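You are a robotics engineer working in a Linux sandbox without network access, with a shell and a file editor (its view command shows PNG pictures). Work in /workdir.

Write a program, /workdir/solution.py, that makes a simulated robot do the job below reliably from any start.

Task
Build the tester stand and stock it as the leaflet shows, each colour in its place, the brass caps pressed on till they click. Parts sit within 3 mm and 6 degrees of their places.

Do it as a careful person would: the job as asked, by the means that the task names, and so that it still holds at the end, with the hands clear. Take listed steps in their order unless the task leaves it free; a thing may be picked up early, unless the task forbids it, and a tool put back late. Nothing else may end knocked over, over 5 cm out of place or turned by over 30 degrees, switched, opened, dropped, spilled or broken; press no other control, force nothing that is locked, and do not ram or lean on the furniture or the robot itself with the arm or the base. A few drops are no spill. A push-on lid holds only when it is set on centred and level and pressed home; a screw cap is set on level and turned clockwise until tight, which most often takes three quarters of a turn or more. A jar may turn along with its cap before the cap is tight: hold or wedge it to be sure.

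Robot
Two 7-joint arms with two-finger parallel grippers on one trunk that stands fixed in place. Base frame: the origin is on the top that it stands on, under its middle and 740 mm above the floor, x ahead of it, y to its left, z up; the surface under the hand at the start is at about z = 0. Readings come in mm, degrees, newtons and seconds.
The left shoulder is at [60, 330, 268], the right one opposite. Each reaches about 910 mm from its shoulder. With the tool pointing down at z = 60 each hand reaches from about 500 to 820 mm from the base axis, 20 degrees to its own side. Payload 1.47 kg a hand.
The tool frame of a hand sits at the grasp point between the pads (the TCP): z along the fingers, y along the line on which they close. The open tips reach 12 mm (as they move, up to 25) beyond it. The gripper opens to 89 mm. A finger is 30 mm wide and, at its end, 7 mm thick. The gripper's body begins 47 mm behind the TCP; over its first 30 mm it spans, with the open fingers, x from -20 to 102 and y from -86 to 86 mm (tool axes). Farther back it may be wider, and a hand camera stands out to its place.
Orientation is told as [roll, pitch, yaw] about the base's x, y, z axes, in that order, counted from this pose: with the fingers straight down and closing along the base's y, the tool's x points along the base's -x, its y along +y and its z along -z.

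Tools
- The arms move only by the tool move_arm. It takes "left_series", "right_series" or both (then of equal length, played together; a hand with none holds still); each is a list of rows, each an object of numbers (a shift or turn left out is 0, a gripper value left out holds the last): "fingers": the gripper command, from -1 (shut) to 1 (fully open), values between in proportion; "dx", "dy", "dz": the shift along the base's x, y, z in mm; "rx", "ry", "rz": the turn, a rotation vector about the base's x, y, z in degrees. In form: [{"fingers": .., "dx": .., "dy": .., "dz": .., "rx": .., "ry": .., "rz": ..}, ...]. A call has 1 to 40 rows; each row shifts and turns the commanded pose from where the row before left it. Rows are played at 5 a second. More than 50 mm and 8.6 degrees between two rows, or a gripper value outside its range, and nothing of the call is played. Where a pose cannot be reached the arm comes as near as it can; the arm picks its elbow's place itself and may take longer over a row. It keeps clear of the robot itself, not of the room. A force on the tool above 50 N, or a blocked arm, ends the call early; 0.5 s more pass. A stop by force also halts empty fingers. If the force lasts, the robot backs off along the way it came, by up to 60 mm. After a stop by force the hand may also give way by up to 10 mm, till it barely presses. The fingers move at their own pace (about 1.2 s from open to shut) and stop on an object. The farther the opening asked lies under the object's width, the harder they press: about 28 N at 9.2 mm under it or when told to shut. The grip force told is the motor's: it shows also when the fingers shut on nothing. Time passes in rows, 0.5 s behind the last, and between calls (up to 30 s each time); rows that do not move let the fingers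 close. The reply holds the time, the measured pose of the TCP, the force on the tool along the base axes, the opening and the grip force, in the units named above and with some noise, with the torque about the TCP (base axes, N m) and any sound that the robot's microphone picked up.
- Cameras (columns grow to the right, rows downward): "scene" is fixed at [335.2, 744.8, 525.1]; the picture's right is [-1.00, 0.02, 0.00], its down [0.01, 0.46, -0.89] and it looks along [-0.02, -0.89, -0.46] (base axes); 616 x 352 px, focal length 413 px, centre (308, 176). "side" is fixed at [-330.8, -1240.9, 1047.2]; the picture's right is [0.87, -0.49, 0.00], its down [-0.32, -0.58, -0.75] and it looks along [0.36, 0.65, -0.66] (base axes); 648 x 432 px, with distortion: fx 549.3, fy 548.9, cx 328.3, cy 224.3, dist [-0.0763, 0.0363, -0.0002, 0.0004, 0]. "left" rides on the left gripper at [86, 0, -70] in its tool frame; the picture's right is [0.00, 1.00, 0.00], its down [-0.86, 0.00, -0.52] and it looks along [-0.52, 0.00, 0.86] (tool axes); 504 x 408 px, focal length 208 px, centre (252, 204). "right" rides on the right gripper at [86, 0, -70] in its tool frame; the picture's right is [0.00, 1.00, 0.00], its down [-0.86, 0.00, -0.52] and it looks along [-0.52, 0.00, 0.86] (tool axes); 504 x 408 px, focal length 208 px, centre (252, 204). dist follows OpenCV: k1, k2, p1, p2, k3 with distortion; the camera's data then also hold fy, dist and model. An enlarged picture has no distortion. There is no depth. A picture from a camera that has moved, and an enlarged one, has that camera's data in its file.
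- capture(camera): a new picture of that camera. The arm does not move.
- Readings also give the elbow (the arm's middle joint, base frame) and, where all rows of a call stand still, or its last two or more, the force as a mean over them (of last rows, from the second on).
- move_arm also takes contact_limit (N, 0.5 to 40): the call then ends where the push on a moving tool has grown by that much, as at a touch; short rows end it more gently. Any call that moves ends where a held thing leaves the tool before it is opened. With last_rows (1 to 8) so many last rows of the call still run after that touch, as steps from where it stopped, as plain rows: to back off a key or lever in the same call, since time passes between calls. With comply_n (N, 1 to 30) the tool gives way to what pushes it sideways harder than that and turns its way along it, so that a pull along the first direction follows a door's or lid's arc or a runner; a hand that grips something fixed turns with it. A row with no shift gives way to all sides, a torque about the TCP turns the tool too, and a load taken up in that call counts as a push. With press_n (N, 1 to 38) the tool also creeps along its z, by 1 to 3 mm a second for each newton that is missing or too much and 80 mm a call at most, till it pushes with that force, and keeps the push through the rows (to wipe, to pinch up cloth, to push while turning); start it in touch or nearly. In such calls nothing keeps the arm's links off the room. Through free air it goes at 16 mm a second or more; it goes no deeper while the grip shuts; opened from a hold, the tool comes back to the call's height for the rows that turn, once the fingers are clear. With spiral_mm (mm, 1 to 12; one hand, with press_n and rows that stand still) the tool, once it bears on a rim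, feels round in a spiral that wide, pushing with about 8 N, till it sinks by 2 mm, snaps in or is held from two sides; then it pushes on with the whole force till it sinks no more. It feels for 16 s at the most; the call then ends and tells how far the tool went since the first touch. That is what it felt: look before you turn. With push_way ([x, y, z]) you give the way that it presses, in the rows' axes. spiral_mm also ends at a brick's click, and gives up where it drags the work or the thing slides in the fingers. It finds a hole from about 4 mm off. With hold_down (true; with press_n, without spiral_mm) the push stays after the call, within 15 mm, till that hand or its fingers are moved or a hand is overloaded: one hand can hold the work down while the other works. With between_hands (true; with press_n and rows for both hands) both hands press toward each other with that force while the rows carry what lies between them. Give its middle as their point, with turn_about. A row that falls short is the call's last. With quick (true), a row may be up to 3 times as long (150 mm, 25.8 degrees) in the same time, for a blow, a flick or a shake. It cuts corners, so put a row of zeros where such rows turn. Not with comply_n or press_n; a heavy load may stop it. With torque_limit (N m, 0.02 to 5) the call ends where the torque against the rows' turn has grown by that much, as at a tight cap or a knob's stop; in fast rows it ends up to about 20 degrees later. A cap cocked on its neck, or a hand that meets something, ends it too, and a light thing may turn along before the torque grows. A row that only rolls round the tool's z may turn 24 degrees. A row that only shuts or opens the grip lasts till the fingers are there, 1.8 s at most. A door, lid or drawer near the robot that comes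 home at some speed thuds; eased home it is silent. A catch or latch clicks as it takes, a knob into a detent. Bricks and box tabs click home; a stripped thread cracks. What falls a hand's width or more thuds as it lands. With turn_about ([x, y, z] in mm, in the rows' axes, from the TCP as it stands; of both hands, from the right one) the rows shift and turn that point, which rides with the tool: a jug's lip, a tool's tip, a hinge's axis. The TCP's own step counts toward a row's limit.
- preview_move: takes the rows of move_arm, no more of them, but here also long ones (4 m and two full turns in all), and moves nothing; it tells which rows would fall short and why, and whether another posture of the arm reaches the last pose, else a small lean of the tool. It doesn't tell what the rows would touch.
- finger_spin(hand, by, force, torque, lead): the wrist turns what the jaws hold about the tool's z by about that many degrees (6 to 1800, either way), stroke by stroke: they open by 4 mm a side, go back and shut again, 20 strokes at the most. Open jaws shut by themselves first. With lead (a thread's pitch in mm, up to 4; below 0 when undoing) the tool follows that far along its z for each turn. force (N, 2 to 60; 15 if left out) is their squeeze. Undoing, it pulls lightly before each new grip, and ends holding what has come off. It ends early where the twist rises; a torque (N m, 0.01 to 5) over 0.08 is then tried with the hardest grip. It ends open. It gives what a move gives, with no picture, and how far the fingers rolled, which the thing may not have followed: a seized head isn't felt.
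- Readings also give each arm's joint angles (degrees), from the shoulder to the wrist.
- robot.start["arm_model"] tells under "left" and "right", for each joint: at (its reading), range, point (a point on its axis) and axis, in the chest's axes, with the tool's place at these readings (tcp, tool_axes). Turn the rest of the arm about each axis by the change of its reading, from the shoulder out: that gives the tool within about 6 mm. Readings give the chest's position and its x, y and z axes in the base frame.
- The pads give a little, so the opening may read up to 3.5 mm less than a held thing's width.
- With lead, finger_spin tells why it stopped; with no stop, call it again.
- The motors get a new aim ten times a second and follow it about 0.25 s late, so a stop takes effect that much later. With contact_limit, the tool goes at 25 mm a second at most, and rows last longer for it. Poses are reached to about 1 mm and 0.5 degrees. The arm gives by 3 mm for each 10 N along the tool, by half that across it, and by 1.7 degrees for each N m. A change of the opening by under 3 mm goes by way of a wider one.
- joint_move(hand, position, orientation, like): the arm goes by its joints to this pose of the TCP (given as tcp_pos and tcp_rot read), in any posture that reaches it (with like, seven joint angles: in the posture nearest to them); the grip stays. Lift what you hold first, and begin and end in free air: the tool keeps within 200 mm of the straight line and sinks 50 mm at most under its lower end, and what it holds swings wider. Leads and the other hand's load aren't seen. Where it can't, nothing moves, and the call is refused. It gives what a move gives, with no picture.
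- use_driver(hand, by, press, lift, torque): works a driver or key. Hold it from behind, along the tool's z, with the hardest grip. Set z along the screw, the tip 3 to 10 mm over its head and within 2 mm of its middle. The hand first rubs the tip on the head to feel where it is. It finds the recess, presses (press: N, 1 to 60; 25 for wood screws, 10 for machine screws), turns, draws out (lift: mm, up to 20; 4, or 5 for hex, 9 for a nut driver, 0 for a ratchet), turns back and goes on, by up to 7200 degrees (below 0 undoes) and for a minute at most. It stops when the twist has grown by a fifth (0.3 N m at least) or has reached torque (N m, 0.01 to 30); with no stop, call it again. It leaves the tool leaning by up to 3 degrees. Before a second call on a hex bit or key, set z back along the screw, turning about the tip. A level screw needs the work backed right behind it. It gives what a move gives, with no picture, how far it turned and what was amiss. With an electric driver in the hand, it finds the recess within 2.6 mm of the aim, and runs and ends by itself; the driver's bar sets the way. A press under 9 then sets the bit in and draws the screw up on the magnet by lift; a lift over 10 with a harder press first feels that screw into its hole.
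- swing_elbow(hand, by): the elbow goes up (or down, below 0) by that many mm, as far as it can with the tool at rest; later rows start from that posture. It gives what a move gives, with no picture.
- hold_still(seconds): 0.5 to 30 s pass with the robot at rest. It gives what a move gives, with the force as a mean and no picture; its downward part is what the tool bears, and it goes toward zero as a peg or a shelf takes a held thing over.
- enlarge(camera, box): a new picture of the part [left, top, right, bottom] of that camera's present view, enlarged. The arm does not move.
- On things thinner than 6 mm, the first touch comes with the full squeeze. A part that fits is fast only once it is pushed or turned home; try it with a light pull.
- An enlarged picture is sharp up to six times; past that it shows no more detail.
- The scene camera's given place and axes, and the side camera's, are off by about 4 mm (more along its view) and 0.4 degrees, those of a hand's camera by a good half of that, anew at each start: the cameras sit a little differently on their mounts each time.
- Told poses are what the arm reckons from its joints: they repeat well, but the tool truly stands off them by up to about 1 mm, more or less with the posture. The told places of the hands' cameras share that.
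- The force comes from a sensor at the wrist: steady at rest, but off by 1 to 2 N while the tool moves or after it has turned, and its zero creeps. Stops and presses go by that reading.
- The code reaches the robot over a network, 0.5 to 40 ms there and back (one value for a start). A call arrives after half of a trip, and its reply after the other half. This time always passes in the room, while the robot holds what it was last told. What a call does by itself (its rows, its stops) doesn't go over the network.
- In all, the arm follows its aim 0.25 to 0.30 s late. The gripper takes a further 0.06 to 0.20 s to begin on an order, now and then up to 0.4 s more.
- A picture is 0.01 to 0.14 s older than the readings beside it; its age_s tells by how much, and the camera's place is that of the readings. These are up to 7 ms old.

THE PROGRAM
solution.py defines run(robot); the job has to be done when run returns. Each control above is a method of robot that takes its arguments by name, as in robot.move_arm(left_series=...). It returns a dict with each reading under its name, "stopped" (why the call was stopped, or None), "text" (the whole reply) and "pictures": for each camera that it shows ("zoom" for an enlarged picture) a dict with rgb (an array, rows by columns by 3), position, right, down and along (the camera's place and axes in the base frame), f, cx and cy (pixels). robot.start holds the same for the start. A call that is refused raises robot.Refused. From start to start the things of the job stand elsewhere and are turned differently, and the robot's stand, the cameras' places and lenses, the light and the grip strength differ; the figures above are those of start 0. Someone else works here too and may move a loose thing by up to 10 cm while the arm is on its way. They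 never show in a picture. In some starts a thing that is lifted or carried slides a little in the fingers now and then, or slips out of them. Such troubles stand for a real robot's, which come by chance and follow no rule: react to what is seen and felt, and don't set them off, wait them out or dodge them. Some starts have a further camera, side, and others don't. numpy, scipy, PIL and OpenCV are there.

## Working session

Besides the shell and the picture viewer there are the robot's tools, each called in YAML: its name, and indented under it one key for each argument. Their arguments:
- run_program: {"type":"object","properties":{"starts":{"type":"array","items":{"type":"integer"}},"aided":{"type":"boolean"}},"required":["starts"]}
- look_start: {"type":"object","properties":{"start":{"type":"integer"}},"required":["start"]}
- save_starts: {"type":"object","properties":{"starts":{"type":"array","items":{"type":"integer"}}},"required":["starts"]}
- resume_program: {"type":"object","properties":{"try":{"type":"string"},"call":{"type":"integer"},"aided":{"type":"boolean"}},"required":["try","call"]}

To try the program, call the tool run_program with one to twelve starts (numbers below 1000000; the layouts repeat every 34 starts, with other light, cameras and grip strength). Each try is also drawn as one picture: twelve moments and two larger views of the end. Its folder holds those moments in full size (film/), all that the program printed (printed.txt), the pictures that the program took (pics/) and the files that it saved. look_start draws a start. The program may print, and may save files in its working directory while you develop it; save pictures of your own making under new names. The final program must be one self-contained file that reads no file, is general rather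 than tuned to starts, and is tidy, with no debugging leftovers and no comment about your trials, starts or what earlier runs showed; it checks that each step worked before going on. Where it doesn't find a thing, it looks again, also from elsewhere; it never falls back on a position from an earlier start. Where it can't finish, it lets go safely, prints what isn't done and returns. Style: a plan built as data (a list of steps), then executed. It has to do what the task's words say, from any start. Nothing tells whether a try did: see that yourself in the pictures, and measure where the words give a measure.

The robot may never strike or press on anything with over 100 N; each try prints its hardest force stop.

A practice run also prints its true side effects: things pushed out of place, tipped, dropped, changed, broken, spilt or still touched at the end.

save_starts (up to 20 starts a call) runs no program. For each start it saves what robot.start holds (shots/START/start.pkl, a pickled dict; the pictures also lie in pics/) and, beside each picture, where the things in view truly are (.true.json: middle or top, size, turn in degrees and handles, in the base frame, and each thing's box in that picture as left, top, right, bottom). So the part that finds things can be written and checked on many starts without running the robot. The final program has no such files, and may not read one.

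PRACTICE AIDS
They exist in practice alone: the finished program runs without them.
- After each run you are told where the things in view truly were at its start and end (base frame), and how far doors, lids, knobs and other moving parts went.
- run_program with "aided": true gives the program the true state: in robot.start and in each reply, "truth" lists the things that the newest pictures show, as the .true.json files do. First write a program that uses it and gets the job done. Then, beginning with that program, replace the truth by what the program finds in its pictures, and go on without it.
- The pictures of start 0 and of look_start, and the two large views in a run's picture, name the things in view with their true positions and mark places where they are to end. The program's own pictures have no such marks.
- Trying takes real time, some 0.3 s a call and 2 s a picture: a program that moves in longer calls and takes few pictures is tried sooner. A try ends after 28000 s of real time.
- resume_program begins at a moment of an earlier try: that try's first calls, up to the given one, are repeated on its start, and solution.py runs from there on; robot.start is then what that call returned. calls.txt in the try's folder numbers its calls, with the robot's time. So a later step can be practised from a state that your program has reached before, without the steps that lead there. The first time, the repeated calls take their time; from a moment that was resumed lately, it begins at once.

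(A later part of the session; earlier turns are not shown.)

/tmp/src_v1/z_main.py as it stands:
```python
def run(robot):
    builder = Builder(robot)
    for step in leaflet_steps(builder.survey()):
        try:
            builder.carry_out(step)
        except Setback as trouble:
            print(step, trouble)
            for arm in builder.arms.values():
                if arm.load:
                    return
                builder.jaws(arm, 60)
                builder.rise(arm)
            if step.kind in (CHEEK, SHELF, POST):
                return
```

```bash
cd /workdir && cat src/e_motion.py src/f_finding.py
```

```text
# ---------------------------------------------------------------- moving

CRUISE = 120.0
UNSEEN_TOP = 245.0
UNSEEN = block((500, 1800, UNSEEN_TOP), (550, 0, UNSEEN_TOP / 2))


def fences(right, left):
    """Solids that keep the elbows out of the room beside the table's ends, which is not seen."""
    return [block((600, 600, 2000), (-130, y, 0)) for y in (min(right, -520) - 300, max(left, 520) + 300)]


class Setback(Exception):
    """A step did not work out and has to be planned afresh."""


class Arm:
    """One arm: its readings, its commanded pose, its camera's error and what it holds."""

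    def __init__(self, hand):
        self.hand = hand
        self.mount, self.cast = np.eye(4), np.ones(3)
        self.aim = self.wide = self.load = self.hold = self.gripped = None

    def read(self, reply):
        def value(name):
            return np.array(reply[f"{self.hand}_{name}"], float)

        attitude = Rotation.from_euler("xyz", value("tcp_rot"), degrees=True).as_matrix()
        self.tool = pose(value("tcp_pos"), attitude) @ DOWN
        self.joints, self.force = value("joint angles"), value("force")
        self.width, self.squeeze = float(value("width")), float(value("grasp_force"))
        if self.aim is None or max(gap(self.aim, self.tool)) > 2.5:
            self.aim = self.tool
        if self.load:
            self.load.pose = self.tool @ self.hold

    def check_load(self):
        """The jaws shut further when their load slips out."""
        if self.load and self.width < self.gripped - 2.5:
            thing, self.load = self.load, None
            thing.pose = None
            raise Setback(f"the {thing} slipped out of the fingers")

    def body(self):
        """Balls that fill the hand and its load, in the tool frame."""
        balls = hand_balls(self.width)
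        return np.vstack([balls, carried(self.hold, self.load.kind.balls)]) if self.load else balls

    def limbs(self):
        return np.vstack(link_balls(self.hand, link_poses(self.hand, self.joints)))

    def balls(self):
        return np.vstack([self.limbs(), carried(self.tool, self.body())])


class Mover:
    """Moves the two arms among the things that are known to stand on the table."""

    def __init__(self, robot):
        self.robot = robot
        self.arms = {hand: Arm(hand) for hand in HANDS}
        self.things, self.keep_out = [], []
        self.random = np.random.default_rng(0)
        self.read(robot.start)

    def read(self, reply):
        for arm in self.arms.values():
            arm.read(reply)
        for arm in self.arms.values():
            arm.check_load()
        return reply

    def other(self, arm):
        return self.arms[HANDS[arm.hand == HANDS[0]]]

    def resting(self, *but):
        """The things with a known place on the table."""
        held = [arm.load for arm in self.arms.values()]
        return [thing for thing in self.things if thing.pose is not None and thing not in (*but, *held)]

    def solids(self, *but):
        return [solid for thing in self.resting(*but) for solid in thing.solids()]

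    def arm_room(self, arm, joints, body, solids, others=None):
        """Room that the links have to spare in each posture: to things, mast, arm and other arm."""
        links = link_poses(arm.hand, joints)
        limbs, tool = link_balls(arm.hand, links), carried(links[-1], body)
        moving = np.concatenate(limbs[1:], -2)
        far_end = np.concatenate([moving, tool], -2)
        others = self.other(arm).balls() if others is None else others
        return np.stack([room(moving, solids + self.keep_out + [TABLE, WALL]) - 20, room(moving, MAST) - 25,
                         self_room(limbs, tool) - 32, ball_room(far_end, others) - 35], -1)

    def leeway(self, arm, joints, floor):
        """Each kind of room that an arm on its way has to spare, for each posture."""
        body, solids = arm.body(), self.solids()
        tool = carried(link_poses(arm.hand, joints)[-1], body)
        return np.c_[self.arm_room(arm, joints, body, solids),
                     room(tool, solids + self.keep_out + MAST + [WALL]) - 30,
                     (tool[..., 2] - tool[..., 3]).min(-1) - floor]

    def open_way(self, arm, a, b, spare, floor):
        """Whether the joints can go straight from a to b; `spare` is the leeway at both ends."""
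        count = int(np.clip(np.abs((b - a) * [1, 1, 1, 0.8, 0.5, 0.5, 0.3]).sum() / 3, 3, 60))
        joints = np.linspace(a, b, count + 1)
        path = link_poses(arm.hand, joints)[-1][:, :3, 3]
        bulge = np.linalg.norm(path - np.linspace(path[0], path[-1], count + 1), axis=1).max()
        if bulge > 150 or path[:, 2].min() < min(path[0, 2], path[-1, 2]) - 35:
            return False
        from_ends = np.abs(joints[:, None] - [a, b]).max(-1)
        needed = np.minimum(np.min(spare + from_ends[..., None] / 4, 1), 0) - 2
        return all((self.leeway(arm, joints[part], floor) >= needed[part]).all()
                   for part in (slice(2, None, 4), np.arange(count + 1) % 4 != 2))

    def nearest_posture(self, arm, tool, like):
        joints = postures(arm.hand, tool, 2.0)
        return joints[np.argmin(((joints - like) ** 2).sum(1))] if len(joints) else None

    def stopovers(self, arm, goal, count):
        """Postures that a way round things may lead through."""
        out, line = [PARKED], np.linspace(arm.joints, goal, 5)
        tools = link_poses(arm.hand, line)[-1]
        tools[:, :3, 3] = np.linspace(tools[0, :3, 3], tools[-1, :3, 3], 5)
        for tool, like in zip(tools, line):
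            out += [self.nearest_posture(arm, shift(z=lift) @ tool, like) for lift in (20, 60, 110, 170, 260)]
        out = [joints for joints in out if joints is not None]
        pairs = np.array(out + [arm.joints, goal])[self.random.integers(len(out) + 2, size=(2, count))]
        share = self.random.random((count, 1))
        scatter = self.random.normal(size=(count, 7)) * self.random.uniform(0, 40, (count, 1))
        mixed = pairs[0] * share + pairs[1] * (1 - share) + scatter
        return np.vstack([out, mixed[joint_slack(mixed) > 4]])

    def route(self, arm, goal, floor):
        """The postures along a short free way to the goal; a load is carried as low as may be."""
        nodes = np.array([arm.joints, goal])
        spare = self.leeway(arm, nodes, floor)
        tested = {}
        for count, ceiling in ((0, 0), (40, 130), (150, 220), (400, np.inf)):
            if count:
                extra = self.stopovers(arm, goal, count)
                leeway = self.leeway(arm, extra, floor)
                clear = leeway.min(1) > 0
                nodes, spare = np.vstack([nodes, extra[clear]]), np.vstack([spare, leeway[clear]])
            change = np.abs(nodes[:, None] - nodes)
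            excess = np.maximum(spare[:, -1] - spare[:2, -1].max(), 0) * bool(arm.load)
            cost = 45 + change.max(-1) + change[..., :6].sum(-1) / 2 + excess
            cost[(change[..., :6].max(-1) > 110) | (excess > ceiling)] = np.inf
            for _ in range(count + 2):
                for pair, free in tested.items():
                    if not free:
                        cost[pair] = cost[pair[::-1]] = np.inf
                before = dijkstra(cost, indices=0, return_predecessors=True)[1]
                if before[1] < 0:
                    break
                chain = [1]
                while chain[0]:
                    chain.insert(0, before[chain[0]])
                for a, b in zip(chain, chain[1:]):
                    if (a, b) not in tested:
                        tested[a, b] = self.open_way(arm, nodes[a], nodes[b], spare[[a, b]], floor)
                    if not tested[a, b]:
                        break
                else:
                    return nodes[chain[1:]]
        raise Setback(f"no free way for the {arm.hand} arm")

    def joint_move(self, arm, tool, like):
        """Moves by the joints; tells whether the robot took the order."""
        attitude = Rotation.from_matrix((tool @ DOWN)[:3, :3]).as_euler("xyz", degrees=True)
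        try:
            reply = self.robot.joint_move(hand=arm.hand, position=tool[:3, 3].tolist(),
                                          orientation=attitude.tolist(), like=like.tolist())
        except self.robot.Refused:
            return False
        arm.aim = tool
        if self.read(reply)["stopped"]:
            raise Setback(f"the {arm.hand} arm was stopped on its way")
        return True

    def swing(self, arm, joints, splits=2):
        if not self.joint_move(arm, link_poses(arm.hand, joints)[-1], joints):
            if not splits:
                raise Setback(f"the {arm.hand} arm refused a move")
            self.swing(arm, (arm.joints + joints) / 2, splits - 1)
            self.swing(arm, joints, splits - 1)

    def travel(self, arm, goal, floor=CRUISE):
        """Takes the arm to a posture, with hand and load above the loose things."""
        if np.abs(arm.joints - goal).max() > 1:
            for joints in self.route(arm, goal, floor):
                self.swing(arm, joints)

    def park(self, arm, floor=CRUISE):
        if np.abs(arm.joints - PARKED).max() > 12:
            self.travel(arm, PARKED, floor)

    def play(self, arm, steps, width=None, **options):
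        """Plays steps (shift, rotation vector); the jaws set out for `width` with the first."""
        rows = [dict(zip(("dx", "dy", "dz", "rx", "ry", "rz"), map(float, step))) for step in steps]
        if width is not None:
            rows[0]["fingers"] = float(np.clip(2 * width / OPEN - 1, -1, 1))
        for step in steps:
            arm.aim = pose(arm.aim[:3, 3] + step[:3], (turn(*step[3:]) @ arm.aim)[:3, :3])
        reply = self.read(self.robot.move_arm(**{f"{arm.hand}_series": rows}, **options))
        if reply["stopped"] or "press_n" in options:
            arm.aim = arm.tool
        return reply

    def glide(self, arm, tool, stride=30.0, **options):
        """Takes the tool straight to a pose; tells whether it got there without a stop."""
        change = np.r_[tool[:3, 3] - arm.aim[:3, 3], rotvec(tool @ inverse(arm.aim))]
        count = max(np.linalg.norm(change[:3]) / stride, np.linalg.norm(change[3:]) / 6, 1)
        count = min(int(np.ceil(count)), 40)
        return not self.play(arm, [change / count] * count, **options)["stopped"]

    def climb(self, arm, strides, **options):
        """Moves the tool up, or down, by each of the strides."""
        return self.play(arm, np.outer(strides, [0, 0, 1, 0, 0, 0]), **options)

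    def push(self, arm, force, rows):
        """Presses straight down and gives way to the sides."""
        return self.play(arm, np.zeros((rows, 6)), press_n=force, comply_n=2, push_way=[0, 0, -1])

    def wiggle(self, arm, radius):
        """Goes once round a small circle while pressing lightly down."""
        circle = radius * spokes(8)
        shifts = np.diff(np.vstack([0 * UP, circle, circle[0], 0 * UP]), axis=0)
        self.play(arm, np.c_[shifts, 0 * shifts], press_n=3, push_way=[0, 0, -1])

    def ease(self, arm):
        """Ends a push, which has left the commanded pose below the true one."""
        if not self.joint_move(arm, arm.tool, arm.joints):
            self.climb(arm, [0.8 * max(arm.force[2], 0)])
        arm.aim = arm.tool

    def jaws(self, arm, width):
        self.play(arm, np.zeros((1, 6)), width)

    def hover_height(self, arm, tool):
        """How far above this pose the hand and its load are clear of everything."""
        lifts = np.arange(0, 300, 10.0)
        balls = carried(np.array([shift(z=lift) @ tool for lift in lifts]), arm.body())
        clear = (room(balls, self.solids()) > 33) & ((balls[..., 2] - balls[..., 3]).min(1) > CRUISE + 3)
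        return lifts[np.argmax(clear) if clear.any() else -1]

    def hover(self, arm, tool, like):
        """Takes the arm to a place above a pose of the tool, in a posture near `like`."""
        joints = self.nearest_posture(arm, shift(z=self.hover_height(arm, tool)) @ tool, like)
        if joints is None:
            raise Setback(f"out of the {arm.hand} arm's reach")
        self.travel(arm, joints)

    def rise(self, arm):
        """Lifts the hand straight up till it is free to travel, gently at first."""
        height = self.hover_height(arm, arm.tool)
        if height:
            strides = np.diff(np.minimum(np.cumsum([0, 4, 8, 12, 16] + [25] * 12), height))
            self.climb(arm, strides[strides > 0])


# ---------------------------------------------------------------- finding

# How far a pose is expected to be off (shift, then turn), for each way that a thing is kept.
FLAT = np.array([6, 6, 1, 0.2, 0.2, 4.0])
LOOSE = np.array([6, 6, 3, 4, 4, 6.0])
STANDING = np.array([6, 6, 0.5, 0.15, 0.15, 6])
SEATED = np.array([0.7, 0.7, 0.5, 0.2, 0.2, 2])
GRIPPED = np.array([0.5, 0.7, 0.5, 0.3, 0.25, 0.6])
SLID = np.array([3, 0.7, 6, 0.3, 0.6, 0.6])
SLIPPED = np.array([4, 0.7, 5, 0.7, 6, 1.5])
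FLOORS = (0, 0, 9, 9, 26)
STAND_LEVELS = (10, 18, 26, 26, 38, 50, 70, 90)


def merit(fit):
    return fit.edges * ramp(fit.paint, -0.1, 0.3) + 0.4 * fit.paint


def convincing(fit):
    return fit is not None and fit.edges > 0.27 and fit.paint > 0.15 and merit(fit) > 0.45


def refuted(fit):
    """Whether the views show the fit's place well, and nothing like the thing there."""
    return fit.count > 40 and not convincing(fit) and (fit.edges < 0.3 or fit.paint < 0.1)


def likeliest(fits):
    """The first of the fits, unless a later and odder one is clearly better."""
    return fits[np.argmax([merit(fit) - 0.05 * k for k, fit in enumerate(fits)])]


def stood(kind, T):
    """The pose in which the thing would stand upright on the floor nearest to its foot."""
    floor = min(FLOORS, key=lambda z: abs(z - T[2, 3]))
    return pose([*apply(T, kind.middle)[:2], floor]) @ turn(z=heading(T[:3, 0])) @ pose(-kind.middle * [1, 1, 0])


def station(x, y, z, yaw):
    """The tool's pose when its camera looks straight down from this point."""
    return shift(x, y, z) @ turn(z=yaw) @ turn(y=CAMERA_TILT) @ DOWN @ shift(*-MOUNT[:3, 3])


class Finder(Mover):
    """Keeps the poses of the things up to date with the hand cameras."""

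    def __init__(self, robot):
        super().__init__(robot)
        for arm in self.arms.values():
            arm.wide = robot.capture(camera=arm.hand)["pictures"][arm.hand]

    def look(self, arm, points=None, box=None):
        """A picture from the arm's camera, enlarged to a box or round some points."""
        if points is not None:
            box = self.box_round(arm, points)
        reply = self.robot.enlarge(camera=arm.hand, box=box) if box else self.robot.capture(camera=arm.hand)
        balls = np.vstack([arm.limbs(), self.other(arm).balls()])
        blinds = placed(arm.tool, hand_solids(arm.width)) + MAST + [block([1.8 * r] * 3, at) for *at, r in balls]
        return View(reply["pictures"]["zoom" if box else arm.hand], arm, blinds)

    def box_round(self, arm, points):
        wide = View(arm.wide, arm, [])
        pixels = np.clip(wide.pixels(apply(inverse(wide.camera()), points)), 0, wide.size)
        low, high = pixels.min(0) - 12, pixels.max(0) + 12
        size = wide.size * np.clip(((high - low) / wide.size).max(), 0.2, 1)
        corner = np.clip((low + high - size) / 2, 0, wide.size - size)
        return np.r_[corner, corner + size].round().astype(int).tolist()

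    def sights(self, thing, views):
        solids = self.solids(thing)
        return [Sight(view, solids + ([] if thing is view.arm.load else view.load)) for view in views]

    def hovering(self, thing, poses):
        """How far each pose is from resting on something: afloat, or sunk into it."""
        kind = thing.kind
        probes = carried(poses, np.vstack([np.c_[kind.corners, np.zeros(len(kind.corners))],
                                           np.r_[kind.middle, 0.9 * kind.solids[0].half.min()]]))
        cores = [solid for other in self.resting(thing) for solid in placed(other.pose, other.kind.core)]
        return np.maximum(room(probes, self.solids(thing) + [TABLE], 12.0), -room(probes, cores + [TABLE], 0.0))

    def candidates(self, thing, sights, rest, floors):
        """Fits of the thing anywhere in sight, lying about as `rest` says on one of the floors."""
        kind = thing.kind
        large = kind.radius > 100
        poses = guesses(thing, sights, rest, floors, 12000 if large else 6000, self.random)
        poses = poses[self.hovering(thing, poses) < (9.5 if large else 4)] if len(poses) else poses
        sigma = np.array([50, 50, 2, 30, 30, 30.0]) if kind.grips else FLAT * [8, 8, 1, 1, 1, 8]
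        for T in narrow(thing, poses, sights, 7 if large else 4, sigma, None, self.random)[:3] if len(poses) else ():
            fit, = refine([Prior(thing, T, sights, T, central(kind, T[None])[0], sigma)])
            yield fit._replace(edges=fit.edges - 0.02 * max(self.hovering(thing, fit.pose[None])[0] - 3, 0))

    def search(self, thing, views, places):
        """The best fit of the thing at one of its usual places, or else anywhere in the views."""
        kind, sights = thing.kind, self.sights(thing, views)
        taken = [other.middle() for other in self.resting(thing) if other.kind.grips]
        fits = [self.fit(thing, sights, T, LOOSE / 3) for T in places
                if all(np.linalg.norm(apply(T, kind.middle) - at) > 15 for at in taken)]
        lays = [(rest, FLOORS if kind.grips else FLOORS[:1]) for rest in (kind.rests * 5)[:5]]
        lays += [(rest, STAND_LEVELS) for rest in kind.rests * 2 if kind.grips]
        for rest, floors in lays:
            if any(fit.edges > 0.45 and merit(fit) > 0.75
                   and min(angle(fit.pose[2, :3], r[2, :3]) for r in kind.rests) < 8 for fit in fits):
                break
            fits += self.candidates(thing, sights, rest, floors)
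        return max(fits, key=merit, default=None)

    def fit(self, thing, sights, expected, sigma, frame=None):
        """The best fit of the thing near the expected pose; `sigma` goes by the axes of `frame`."""
        frame = central(thing.kind, expected[None])[0] if frame is None else frame
        starts = [expected]
        if sigma[:3].max() > 1.5:
            cloud = moved(expected, frame, self.random.normal(size=(600, 6)) * sigma * 0.8)
            starts += [*narrow(thing, cloud, sights, 2.0, sigma, frame[:3, :3], self.random, 8)[:2]]
        fits = [refine([Prior(thing, T, sights, expected, frame, sigma)])[0] for T in starts]
        return max(fits, key=lambda f: merit(f) - 0.004 * np.sum((twist_between(frame, expected, f.pose) / sigma) ** 2))

    def settle(self, thing, T):
        """Notes a thing's new pose; what it holds goes along."""
        for rider in self.things:
            if rider.holder is thing and rider.pose is not None:
                self.settle(rider, T @ inverse(thing.pose) @ rider.pose)
        thing.pose = T

    def near_fit(self, thing, views):
        """The best fit of a thing near its last pose."""
        kind, T, sights = thing.kind, thing.pose, self.sights(thing, views)
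        if not kind.grips:
            return self.fit(thing, sights, stood(kind, T), FLAT)
        fit = self.fit(thing, sights, T, LOOSE)
        if thing.holder:
            return likeliest([self.fit(thing, sights, T, SEATED), fit])
        if thing.upright():
            return likeliest([self.fit(thing, sights, stood(kind, fit.pose), STANDING), fit])
        return max(fit, self.fit(thing, sights, fit.pose @ kind.flip, LOOSE / 3), key=merit)

    def track(self, thing, views):
        """Updates the pose of a thing that should be in the views; tells whether it is."""
        fit = self.near_fit(thing, views)
        if convincing(fit):
            self.settle(thing, fit.pose)
        return convincing(fit)

    def follow(self, thing, views):
        """Tracks a thing in the newest view, and in all of them if it has not moved meanwhile."""
        before = thing.middle()
        if not self.track(thing, views[-1:]):
            return False
        return np.linalg.norm(thing.middle() - before) > 6 or self.track(thing, views)

    def track_load(self, arm, views):
        """Updates how the load sits in the fingers; tells whether it may be taken to sit so."""
        thing, sights = arm.load, self.sights(arm.load, views)
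        pads = arm.tool @ shift(z=12)
        fit = likeliest([self.fit(thing, sights, thing.pose, sigma, pads) for sigma in (GRIPPED, SLID, SLIPPED)])
        if not convincing(fit):
            fit = likeliest([fit, self.fit(thing, sights, thing.pose, SLIPPED * [2, 1, 2, 1, 3, 1], pads)])
        if convincing(fit):
            thing.pose, arm.hold = fit.pose, inverse(arm.tool) @ fit.pose
        return not refuted(fit)

    def go_and_look(self, arm, tool, floor=CRUISE, **where):
        """A view from this pose of the tool, or None if the arm cannot go there."""
        joints = postures(arm.hand, tool)
        joints = joints[self.leeway(arm, joints, floor).min(1) > 0] if len(joints) else joints
        if not len(joints):
            return None
        try:
            self.travel(arm, joints[np.argmin(strain(arm.hand, joints) + np.abs(joints - arm.joints).max(1) / 200)], floor)
        except Setback:
            return None
        return self.look(arm, **where)

    def sweep(self, floor, varied):
        """Views of the whole table from above, by both arms; if varied, from new places."""
        views = []
        for arm in self.arms.values():
            self.park(self.other(arm), floor)
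            width, height = arm.wide["rgb"].shape[1::-1]
            box = [width // 6, 0, width - width // 6, height * 2 // 3]
            for y, yaw in ((520, 90), (270, 90), (400, -90), (130, -90)):
                x, y, z, yaw = [330, y, 470, yaw] + varied * self.random.uniform(-1, 1, 4) * [110, 110, 30, 60]
                side = SIDE[arm.hand]
                views.append(self.go_and_look(arm, station(x, y * side, z, yaw * side), floor, box=box))
        return [view for view in views if view]

    def circle(self, arm, thing, zoom=None):
        """Close views of a thing from all round, enlarged to show `zoom` mm about it."""
        self.park(self.other(arm))
        views, middle = [], thing.middle()
        points = zoom and middle + zoom * lattice((-1, 1), (-1, 1), (0, 0.5))
        for yaw in (-135, -45, 45, 135):
            tools = [pose(middle) @ turn(z=yaw) @ shift(-40, 0, height) @ DOWN for height in (170, 230, 290)]
            views += itertools.islice(filter(None, (self.go_and_look(arm, T, points=points) for T in tools)), 1)
        return views

    def calibrate(self, things, views):
        """Finds how the cameras sit on their mounts from several views of flat things."""
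        things = [thing for thing in things if thing.pose is not None]
        for _ in range(2 if things else 0):
            level = [stood(thing.kind, thing.pose) for thing in things]
            priors = [Prior(t, T, self.sights(t, views), T, T, FLAT * [1, 1, 0.3, 0.3, 0.3, 1]) for t, T in zip(things, level)]
            for thing, fit in zip(things, refine(priors, list(self.arms.values()))):
                self.settle(thing, fit.pose)

    def read_leaflet(self, leaflet, views):
        """The colours of the four columns, from left to right, or None if they are not clear."""
        sights = self.sights(leaflet, views)
        votes = np.zeros((len(DISCS), len(COLOURS)))
        for k, disc in enumerate(DISCS):
            spots = [(disc + PAGE[:3, :3] @ (x, y, 0), PAGE[:3, 2]) for x, y in lattice(span(4, 2), span(4, 2))]
            for j, colour in enumerate(COLOURS):
                total, count = sum(s.paint_votes(np.array(spots), colour, leaflet.pose[None]) for s in sights)
                votes[k, j] = total[0] / (count[0] + 1)
        orders = sorted(itertools.permutations(range(len(COLOURS))), key=lambda o: -votes[range(len(o)), o].sum())
        lead = np.diff([votes[range(len(o)), o].sum() for o in orders[1::-1]])[0]
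        return [COLOURS[j] for j in orders[0]] if lead > 0.3 else None
```

```bash
cd /workdir && cat src/g_grasping.py src/h_building.py src/z_main.py
```

```text
# ---------------------------------------------------------------- choosing a grasp

TILTS = (0, 15, -15, 30, -30, 45, -45, 60, -60, 75, -75, 90, -90)
PAD = 15.5
PICK_GAP, RELEASE_GAP = 16.0, 7.0

# `hold` is the part's pose in the tool frame, `part` its pose on the table.
Grasp = namedtuple("Grasp", "cost width hold")
Reach = namedtuple("Reach", "cost part joints")
Choice = namedtuple("Choice", "cost arm grasp pick place")


def grasps(kind):
    """The ways to hold a part, best first; the hand may lean about its closing line."""
    out = []
    for grip, tilt in itertools.product(kind.grips, TILTS):
        sine, cosine = np.sin(np.radians(tilt)), np.cos(np.radians(tilt))
        ahead = (grip.reach - PAD * cosine) * np.clip(tilt / 45, -1, 1)
        tool = (turn(z=grip.across) @ shift(grip.x - ahead, 0, grip.tip + PAD * abs(sine))
                @ turn(y=tilt) @ DOWN @ shift(z=-tip_reach(grip.width)))
        out.append(Grasp(grip.cost + (tilt / 40) ** 2 + abs(tilt) / 100, grip.width, inverse(tool)))
    return sorted(out, key=lambda grasp: grasp.cost)


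def alike(kind, T):
    """All poses in which the part looks as it does at T."""
    if kind.round and angle(T[:3, 2], UP) > 3:
        level = unit(np.cross(UP, T[:3, 2]))
        T = pose(T[:3, 3], np.c_[np.cross(level, T[:3, 2]), level, T[:3, 2]])
    return [T @ turn(z=twist) for twist in kind.turns]


class Planner(Finder):
    """Finds a hand, a grasp and postures that take a thing from where it is to a goal."""

    def approaches(self, thing, grasp, poses, gap):
        """Those poses of the thing at which the open hand can come straight down on it."""
        poses = np.array(poses)
        tools = np.array([shift(z=lift) @ poses @ inverse(grasp.hold) for lift in (0, 8, 25, 50, 80, 120)])
        balls, solids = hand_balls(grasp.width + gap), self.solids(thing) + MAST + FEET + [TABLE]
        clear = room(carried(tools, balls), solids, 15.0)
        shut = room(carried(tools[0], finger_balls(grasp.width)), solids, 5.0)
        own = room(carried(np.linalg.inv(poses) @ tools, balls), thing.kind.solids, 5.0)
        free = (np.vstack([clear, shut, own]).min(0) > 1.2) & (tools[0, :, 2, 2] < -0.2)
        cost = 1.5 * ramp(clear[1:].min(0), 8, 1) + ramp(tools[0, :, 2, 2], -0.75, -0.25)
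        return sorted(zip(cost[free], poses[free]), key=lambda option: option[0])

    def reach(self, arm, thing, grasp, approaches, bound):
        """The approach that suits the arm best, if it costs less than the bound."""
        body = np.vstack([hand_balls(grasp.width + PICK_GAP), carried(grasp.hold, thing.kind.balls)])
        parked = link_poses(self.other(arm).hand, PARKED)
        others = np.vstack([*link_balls(self.other(arm).hand, parked), carried(parked[-1], hand_balls(OPEN))])
        solids, best = self.solids(thing), None
        options = []
        for cost, part in approaches:
            joints = postures(arm.hand, part @ inverse(grasp.hold), 5.0)
            if len(joints):
                costs = cost + strain(arm.hand, joints)
                order = np.argsort(costs)[:24]
                options.append((costs[order], part, joints[order]))
        for costs, part, joints in sorted(options, key=lambda option: option[0][0]):
            if costs[0] > bound:
                break
            spare = self.arm_room(arm, joints, body, solids, others).min(1)
            costs = np.where(spare > 0, costs + ramp(spare, 20, 0), np.inf)
            cost, low = costs.min(), joints[np.argmin(costs)]
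            high = self.nearest_posture(arm, shift(z=110) @ part @ inverse(grasp.hold), low)
            if (cost < bound and high is not None and np.abs(high - low).max() < 45
                    and self.arm_room(arm, high, body, solids, others).min() > 0):
                best, bound = Reach(cost, part, low), cost
        return best

    def choose(self, thing, goals, options):
        """The best of the optional grasps to take the thing to one of the goals, or None."""
        best, bound = None, 16.0
        goals = [T for goal in goals for T in alike(thing.kind, goal)]
        for grasp in options:
            if grasp.cost + 1.2 > bound:
                break
            picks = self.approaches(thing, grasp, alike(thing.kind, thing.pose), PICK_GAP)
            places = picks and self.approaches(thing, grasp, goals, RELEASE_GAP)
            for arm in self.arms.values() if places else ():
                cost = grasp.cost + 0.4 * (np.abs(self.other(arm).joints - PARKED).max() > 12)
                pick = self.reach(arm, thing, grasp, picks, bound - cost - 0.3)
                place = pick and self.reach(arm, thing, grasp, places, bound - cost - pick.cost)
                if place:
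                    bound = cost + pick.cost + place.cost
                    best = Choice(bound, arm, grasp, pick, place)
        return best




# ---------------------------------------------------------------- the plan


class Step:
    """One part goes `depth` deep into its seat: a pose on the base, or on the table if `aside`."""

    def __init__(self, kind, colour, seat, depth, bearers=(), click=False, aside=False):
        self.kind, self.colour, self.seat, self.depth = kind, colour, seat, depth
        self.bearers, self.click, self.aside = bearers, click, aside
        self.thing, self.clicked, self.setbacks = None, False, 0

    def __str__(self):
        return f"{Thing(self.kind, self.colour)} at {self.seat[0, 3]:+.0f} mm"


def leaflet_steps(colours):
    """The leaflet's steps in their order, for these colours of the columns."""
    columns = list(zip(colours, COLUMNS))
    cheeks = [Step(CHEEK, None, shift(x, 26, 10) @ turn(z=90), 16) for x in (-132, 132)]
    shelf = Step(SHELF, None, shift(0, 26, 70), 20, cheeks)
    bottles = [Step(BOTTLE, colour, shift(x, 26, 75), 15, [shelf]) for colour, x in columns]
    jars = [Step(JAR, colour, shift(x, -32, 10), 16) for colour, x in columns]
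    plates = [Step(PLATE, colour, shift(x, -72, 10), 16) for colour, x in columns]
    posts = [Step(POST, None, shift(x, 70, 4), 22) for x in (-110, 110)]
    sign = Step(SIGN, None, shift(0, 70, 160), 66, posts)
    caps = [Step(CAP, None, shift(z=212) @ post.seat, 10, [post], click=True) for post in posts]
    return [*cheeks, shelf, *bottles, *jars, *plates, *posts, sign, *caps]


def misfit(kind, T, wanted):
    """How far the worst corner of the part is from where it is wanted."""
    return np.linalg.norm(apply(T, kind.corners) - apply(matched(kind, wanted, T), kind.corners), axis=1).max()


# ---------------------------------------------------------------- keeping track of the table


class Surveyor(Planner):
    """Knows the things of the job and where their seats are."""

    def __init__(self, robot):
        super().__init__(robot)
        self.leaflet, self.base, self.rack, self.board = (Thing(kind) for kind in (LEAFLET, BASE, RACK, BOARD))
        self.layout = leaflet_steps(COLOURS)
        self.parts = [Thing(step.kind, step.colour) for step in self.layout]
        self.things = [self.base, self.leaflet, self.rack, self.board, *self.parts]
        self.parts.sort(key=lambda part: all(part.kind is not kind for kind, *_ in RACK_PLACES))

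    def usual_places(self, kind):
        places = [(self.rack, T) for held, T, _ in RACK_PLACES if held is kind]
        places += [(self.base, step.seat) for step in self.layout
                   if step.kind is kind or (step.kind, kind) == (JAR, BOTTLE)]
        return [holder.pose @ T for holder, T in places if holder.pose is not None]

    def find(self, things, views):
        """Searches the views for those of the things that have no pose."""
        for thing in things:
            if thing.pose is None:
                fit = self.search(thing, views, self.usual_places(thing.kind))
                if convincing(fit):
                    thing.pose, thing.holder = fit.pose, None
                    self.track(thing, views)

    def refresh(self, views):
        """Brings the poses up to date; what is not at its place any more is searched for."""
        for thing in self.resting():
            fit = self.near_fit(thing, views)
            if convincing(fit):
                self.settle(thing, fit.pose)
            elif refuted(fit):
                thing.pose = None
        self.find(self.things[:4] + self.parts, views)

    def handier(self, thing):
        """The arms, that one first which gets round the thing more easily."""
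        return sorted(self.arms.values(), key=lambda arm: abs(np.linalg.norm(thing.middle() - SHOULDER[arm.hand]) - 450))

    def inspect(self, thing, zoom):
        """Looks at a thing and its neighbours closely, from all round."""
        views = []
        for arm in self.handier(thing):
            if len(views) < 3:
                views += self.circle(arm, thing, zoom)
        if views:
            self.refresh(views)

    def survey(self):
        """Finds everything on the table, and reads the colours of the columns off the leaflet."""
        flat, views, colours = [self.base, self.rack, self.board], [], None
        self.keep_out = [UNSEEN] + fences(-520, 520)
        for again in range(3):
            views += self.sweep(UNSEEN_TOP + 30, bool(again))
            for arm in self.arms.values():
                arm.cast = colour_cast([arm.wide["rgb"]] + [view.rgb for view in views if view.arm is arm])
            for count in (1, 4):
                self.find(self.things[:count], views)
                self.calibrate(flat, views)
            self.find(self.parts, views)
            colours = self.leaflet.pose is not None and self.read_leaflet(self.leaflet, views)
            if colours and len(self.resting()) == len(self.things):
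                break
        if not colours or self.base.pose is None:
            raise Setback("the base is not found" if colours else "the leaflet cannot be read")
        sides = [thing.middle()[1] for thing in self.resting()]
        self.keep_out = fences(min(sides) - 120, max(sides) + 120)
        for arm in reversed(self.arms.values()):
            views += self.circle(arm, min(
                (thing for thing in flat if thing.pose is not None),
                key=lambda t: abs(np.linalg.norm(t.middle() - SHOULDER[arm.hand]) - 450) - 130 * (t is self.base)))
        self.calibrate(flat, views)
        return colours

    def seat(self, step):
        """Where the part has to end, given how the base and the bearers really stand."""
        if step.aside:
            return step.seat
        T = self.base.pose @ step.seat
        if len(step.bearers) == 1:
            bearer, = step.bearers
            drawn = self.base.pose @ bearer.seat
            return matched(bearer.kind, bearer.thing.pose, drawn) @ inverse(drawn) @ T
        if step.bearers:
            first, second = (apply(b.thing.pose, UP * b.kind.corners[:, 2].max()) for b in step.bearers)
            return pose([*(first + second)[:2] / 2, T[2, 3]]) @ turn(z=heading(second - first))
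        return T

    def suited(self, step):
        return [thing for thing in self.parts if (thing.kind, thing.colour) == (step.kind, step.colour)]

    def sits(self, thing, step):
        if thing.pose is None or self.base.pose is None:
            return False
        wanted = matched(thing.kind, self.base.pose @ step.seat, thing.pose)
        off = thing.middle() - apply(wanted, thing.kind.middle)
        return np.hypot(*off[:2]) < 3 + step.seat[2, 3] / 50 and abs(off[2]) < 3 and gap(thing.pose, wanted)[1] < 6

    def undone(self, steps):
        """Notes which part sits in each seat, and gives the steps that are still to do."""
        for thing in self.parts:
            thing.holder = None
        for step in steps:
            step.thing = next((thing for thing in self.suited(step) if self.sits(thing, step)), None)
            step.clicked &= step.thing is not None
            if step.thing:
                step.thing.holder = self.base
        return [step for step in steps if not step.thing or step.click != step.clicked]


# ---------------------------------------------------------------- building

WIGGLES = (1.0, 1.7, 2.5, 3.3)
TRIES = 8


class Builder(Surveyor):
    """Carries out the steps."""

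    def pick(self, thing, choice, wary):
        """Takes the thing; looks at it on the way down, and if wary also at its neighbours."""
        arm, grasp = choice.arm, choice.grasp
        self.park(self.other(arm))
        self.hover(arm, choice.pick.part @ inverse(grasp.hold), choice.pick.joints)
        wide = [self.look(arm)] if wary else []
        for other in self.resting(thing) if wary else ():
            near = other.kind.grips and not other.holder and np.linalg.norm(other.middle() - thing.middle()) < 200
            if near and refuted(self.near_fit(other, wide)):
                raise Setback(f"the {other} is not where it was")
        views = []
        for height in (22, 0):
            views.append(self.look(arm, thing.corners()))
            if not self.follow(thing, views):
                raise Setback(f"the {thing} is not where it was")
            part = matched(thing.kind, thing.pose, choice.pick.part)
            if misfit(thing.kind, part, choice.pick.part) > 12:
                raise Setback(f"the {thing} has moved")
            tool = part @ inverse(grasp.hold)
            self.glide(arm, shift(z=height) @ tool, 30 if height else 3,
                       width=grasp.width + PICK_GAP, contact_limit=8 if height else 5)
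            if arm.tool[2, 3] > tool[2, 3] + height + 3:
                raise Setback(f"something is in the way of the {thing}")
        self.jaws(arm, 0)
        if not -3.8 < arm.width - grasp.width < 2 or arm.width < 1.5:
            raise Setback(f"the jaws missed the {thing}")
        offset = twist_between(arm.tool, arm.tool @ grasp.hold, part)
        arm.load, arm.gripped, thing.holder = thing, arm.width, None
        arm.hold = twisted(np.eye(4), offset * [1, 0, 1, 0, 1, 0])[0] @ grasp.hold
        self.rise(arm)

    def take_aim(self, arm, step, load_too):
        """Sees where the seat is, and how the load sits in the fingers; gives the tool's goal."""
        thing = arm.load
        near = np.vstack([thing.corners(), apply(self.seat(step), thing.kind.corners)])
        views = [self.look(arm), self.look(arm, near)]
        if load_too and not self.track_load(arm, views):
            raise Setback(f"the {thing} is not seen in the fingers")
        if not step.aside and not self.track(self.base, views):
            raise Setback("the base is not where it was")
        for bearer in step.bearers:
            self.track(bearer.thing, views)
        return matched(thing.kind, self.seat(step), thing.pose) @ inverse(arm.hold)

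    def line_up(self, arm, step):
        """Brings the load to just above its seat; tells whether the way there was free."""
        tool = self.take_aim(arm, step, True)
        if not self.glide(arm, shift(z=step.depth + 5) @ tool, contact_limit=5):
            return False
        tool = self.take_aim(arm, step, False)
        for _ in range(3):
            if misfit(step.kind, shift(z=arm.tool[2, 3] - tool[2, 3]) @ tool @ arm.hold, arm.load.pose) < 0.6:
                break
            self.glide(arm, shift(z=step.depth + 4) @ tool @ inverse(arm.tool) @ arm.aim, contact_limit=5)
        return True

    def sink(self, arm, step):
        """Lowers the load into its seat, wiggling where it catches; tells whether it is home."""
        def proud():
            return arm.load.pose[2, 3] - self.seat(step)[2, 3]

        levels = np.r_[np.arange(proud(), step.depth - 4, -0.9), np.arange(step.depth - 4.5, 4, -2.8), 3, 2, 1, 0, -1]
        self.climb(arm, np.diff(levels[-41:]), contact_limit=3)
        radii, before = list(WIGGLES), step.depth - 2
        while proud() > 2.5 and (radii or proud() < before - 2):
            sinking, before = proud() < before - 2, proud()
            if sinking:
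                self.push(arm, 6, int(3 + proud() / 3))
            else:
                self.wiggle(arm, radii.pop(0))
        if -3 < proud() < step.depth - 4:
            self.push(arm, 8, 4)
        if step.click and -3 < proud() < step.depth - 2:
            for force in (12, 16, 20, 25, 30, 38):
                reply = self.push(arm, force, 6)
                print("CAP", force, proud(), arm.force, reply["text"][-200:])
                if "click" in reply["text"]:
                    step.clicked = True
                    break
        print("SINK", step, "proud %.1f" % proud(), "wiggles", len(WIGGLES) - len(radii))
        self.ease(arm)
        return abs(proud()) < 2.5 or step.clicked or step.kind in (POST, SIGN) and abs(proud()) < 7.5

    def release(self, arm):
        arm.load = None
        self.jaws(arm, arm.width + RELEASE_GAP + 1)
        self.rise(arm)

    def put(self, arm, step, reach):
        """Carries the load to the step's seat, puts it in and lets go."""
        self.hover(arm, reach.part @ inverse(arm.hold), reach.joints)
        for _ in range(4):
            if self.line_up(arm, step) and self.sink(arm, step):
                return self.release(arm)
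            self.track_load(arm, [self.look(arm), self.look(arm, arm.load.corners())])
            tool = matched(step.kind, self.seat(step), arm.load.pose) @ inverse(arm.hold)
            if arm.tool[2, 3] < tool[2, 3] + step.depth - 3:
                self.glide(arm, pose([*arm.tool[:2, 3], tool[2, 3] + step.depth + 3], tool[:3, :3]), 3, contact_limit=8)
            self.rise(arm)
        raise Setback(f"the {arm.load} does not go in")

    def transfer(self, thing, step, choice):
        """Takes the thing to the step's seat. If it cannot go in, it is put back."""
        arm = choice.arm
        self.active = arm
        self.pick(thing, choice, wary=not step.setbacks)
        origin = Step(thing.kind, thing.colour, matched(thing.kind, self.origin, choice.pick.part), 12, aside=True)
        try:
            self.put(arm, step, choice.place)
        except Setback:
            if arm.load:
                self.rise(arm)
                self.put(arm, origin, choice.pick)
            raise

    def confirm(self, arm, thing, step):
        """Checks by sight that the part stays in its seat."""
        thing.pose, thing.holder = matched(step.kind, self.seat(step), thing.pose), self.base
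        views = [self.look(arm), self.look(arm, thing.corners())]
        self.track(self.base, views)
        seen = self.track(thing, views)
        print("SEEN", step, (inverse(self.base.pose) @ thing.pose)[:3, 3].round(1))
        if not (seen and self.sits(thing, step)):
            raise Setback(f"the {thing} is not seen in its seat")

    def carry_out(self, step):
        loose = [thing for thing in self.suited(step) if thing is step.thing or not thing.holder]
        for thing in loose:
            if thing.pose is not None and not thing.upright():
                self.inspect(thing, 90)
        loose = [thing for thing in loose if thing.pose is not None]
        if not loose or self.base.pose is None:
            raise Setback("the part or the base is not found")
        choices = [(self.choose(thing, [self.seat(step)], grasps(thing.kind)), thing) for thing in loose]
        choices = [(choice, thing) for choice, thing in choices if choice]
        if not choices:
            raise Setback("no way to take it")
        choice, thing = min(choices, key=lambda option: option[0].cost)
        self.origin = thing.pose
        self.transfer(thing, step, choice)
        self.confirm(choice.arm, thing, step)

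    def let_go(self, arm):
        """Frees the hand; a load is first lowered till it rests on something."""
        if arm.load:
            self.glide(arm, shift(z=-arm.load.corners()[:, 2].min() - 3) @ arm.aim, contact_limit=4)
        arm.load = None
        self.jaws(arm, max(arm.width + RELEASE_GAP + 1, 12))
        self.rise(arm)

    def recover(self, thorough):
        """Frees the hands and finds out how things stand after a setback."""
        arm = self.active
        if arm:
            self.let_go(arm)
            self.refresh([self.look(arm)])
        self.active = None
        if thorough or any(thing.pose is None for thing in (self.base, *self.parts)):
            self.refresh(self.sweep(CRUISE, True))

    def next_step(self, undone):
        """The first step that can be done; among parts of one kind, the least troublesome."""
        ready = [step for step in undone if step.setbacks < TRIES and not set(step.bearers) & set(undone)]
        return min((step for step in ready if step.kind is ready[0].kind), key=lambda step: step.setbacks // 2, default=None)

    def build(self, steps):
        """Does the steps till a last look all round shows that they hold."""
        self.active, reviewed = None, False
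        for _ in range(TRIES * len(steps)):
            step = self.next_step(self.undone(steps))
            try:
                if step:
                    reviewed = False
                    self.carry_out(step)
                elif reviewed or self.base.pose is None:
                    return
                else:
                    self.inspect(self.base, 170)
                    reviewed = True
            except Setback as trouble:
                print(f"{step}: {trouble}")
                step.setbacks += 1
                self.recover(step.setbacks > 1)


def run(robot):
    builder = Builder(robot)
    steps = leaflet_steps(builder.survey())
    builder.build(steps)
    for arm in builder.arms.values():
        builder.park(arm)
    for step in builder.undone(steps):
        print("Not done:", step)
    for step in steps:
        if step.thing:
            print("END", step, twist_between(builder.base.pose @ step.seat, matched(step.kind, builder.base.pose @ step.seat, step.thing.pose), step.thing.pose))
```

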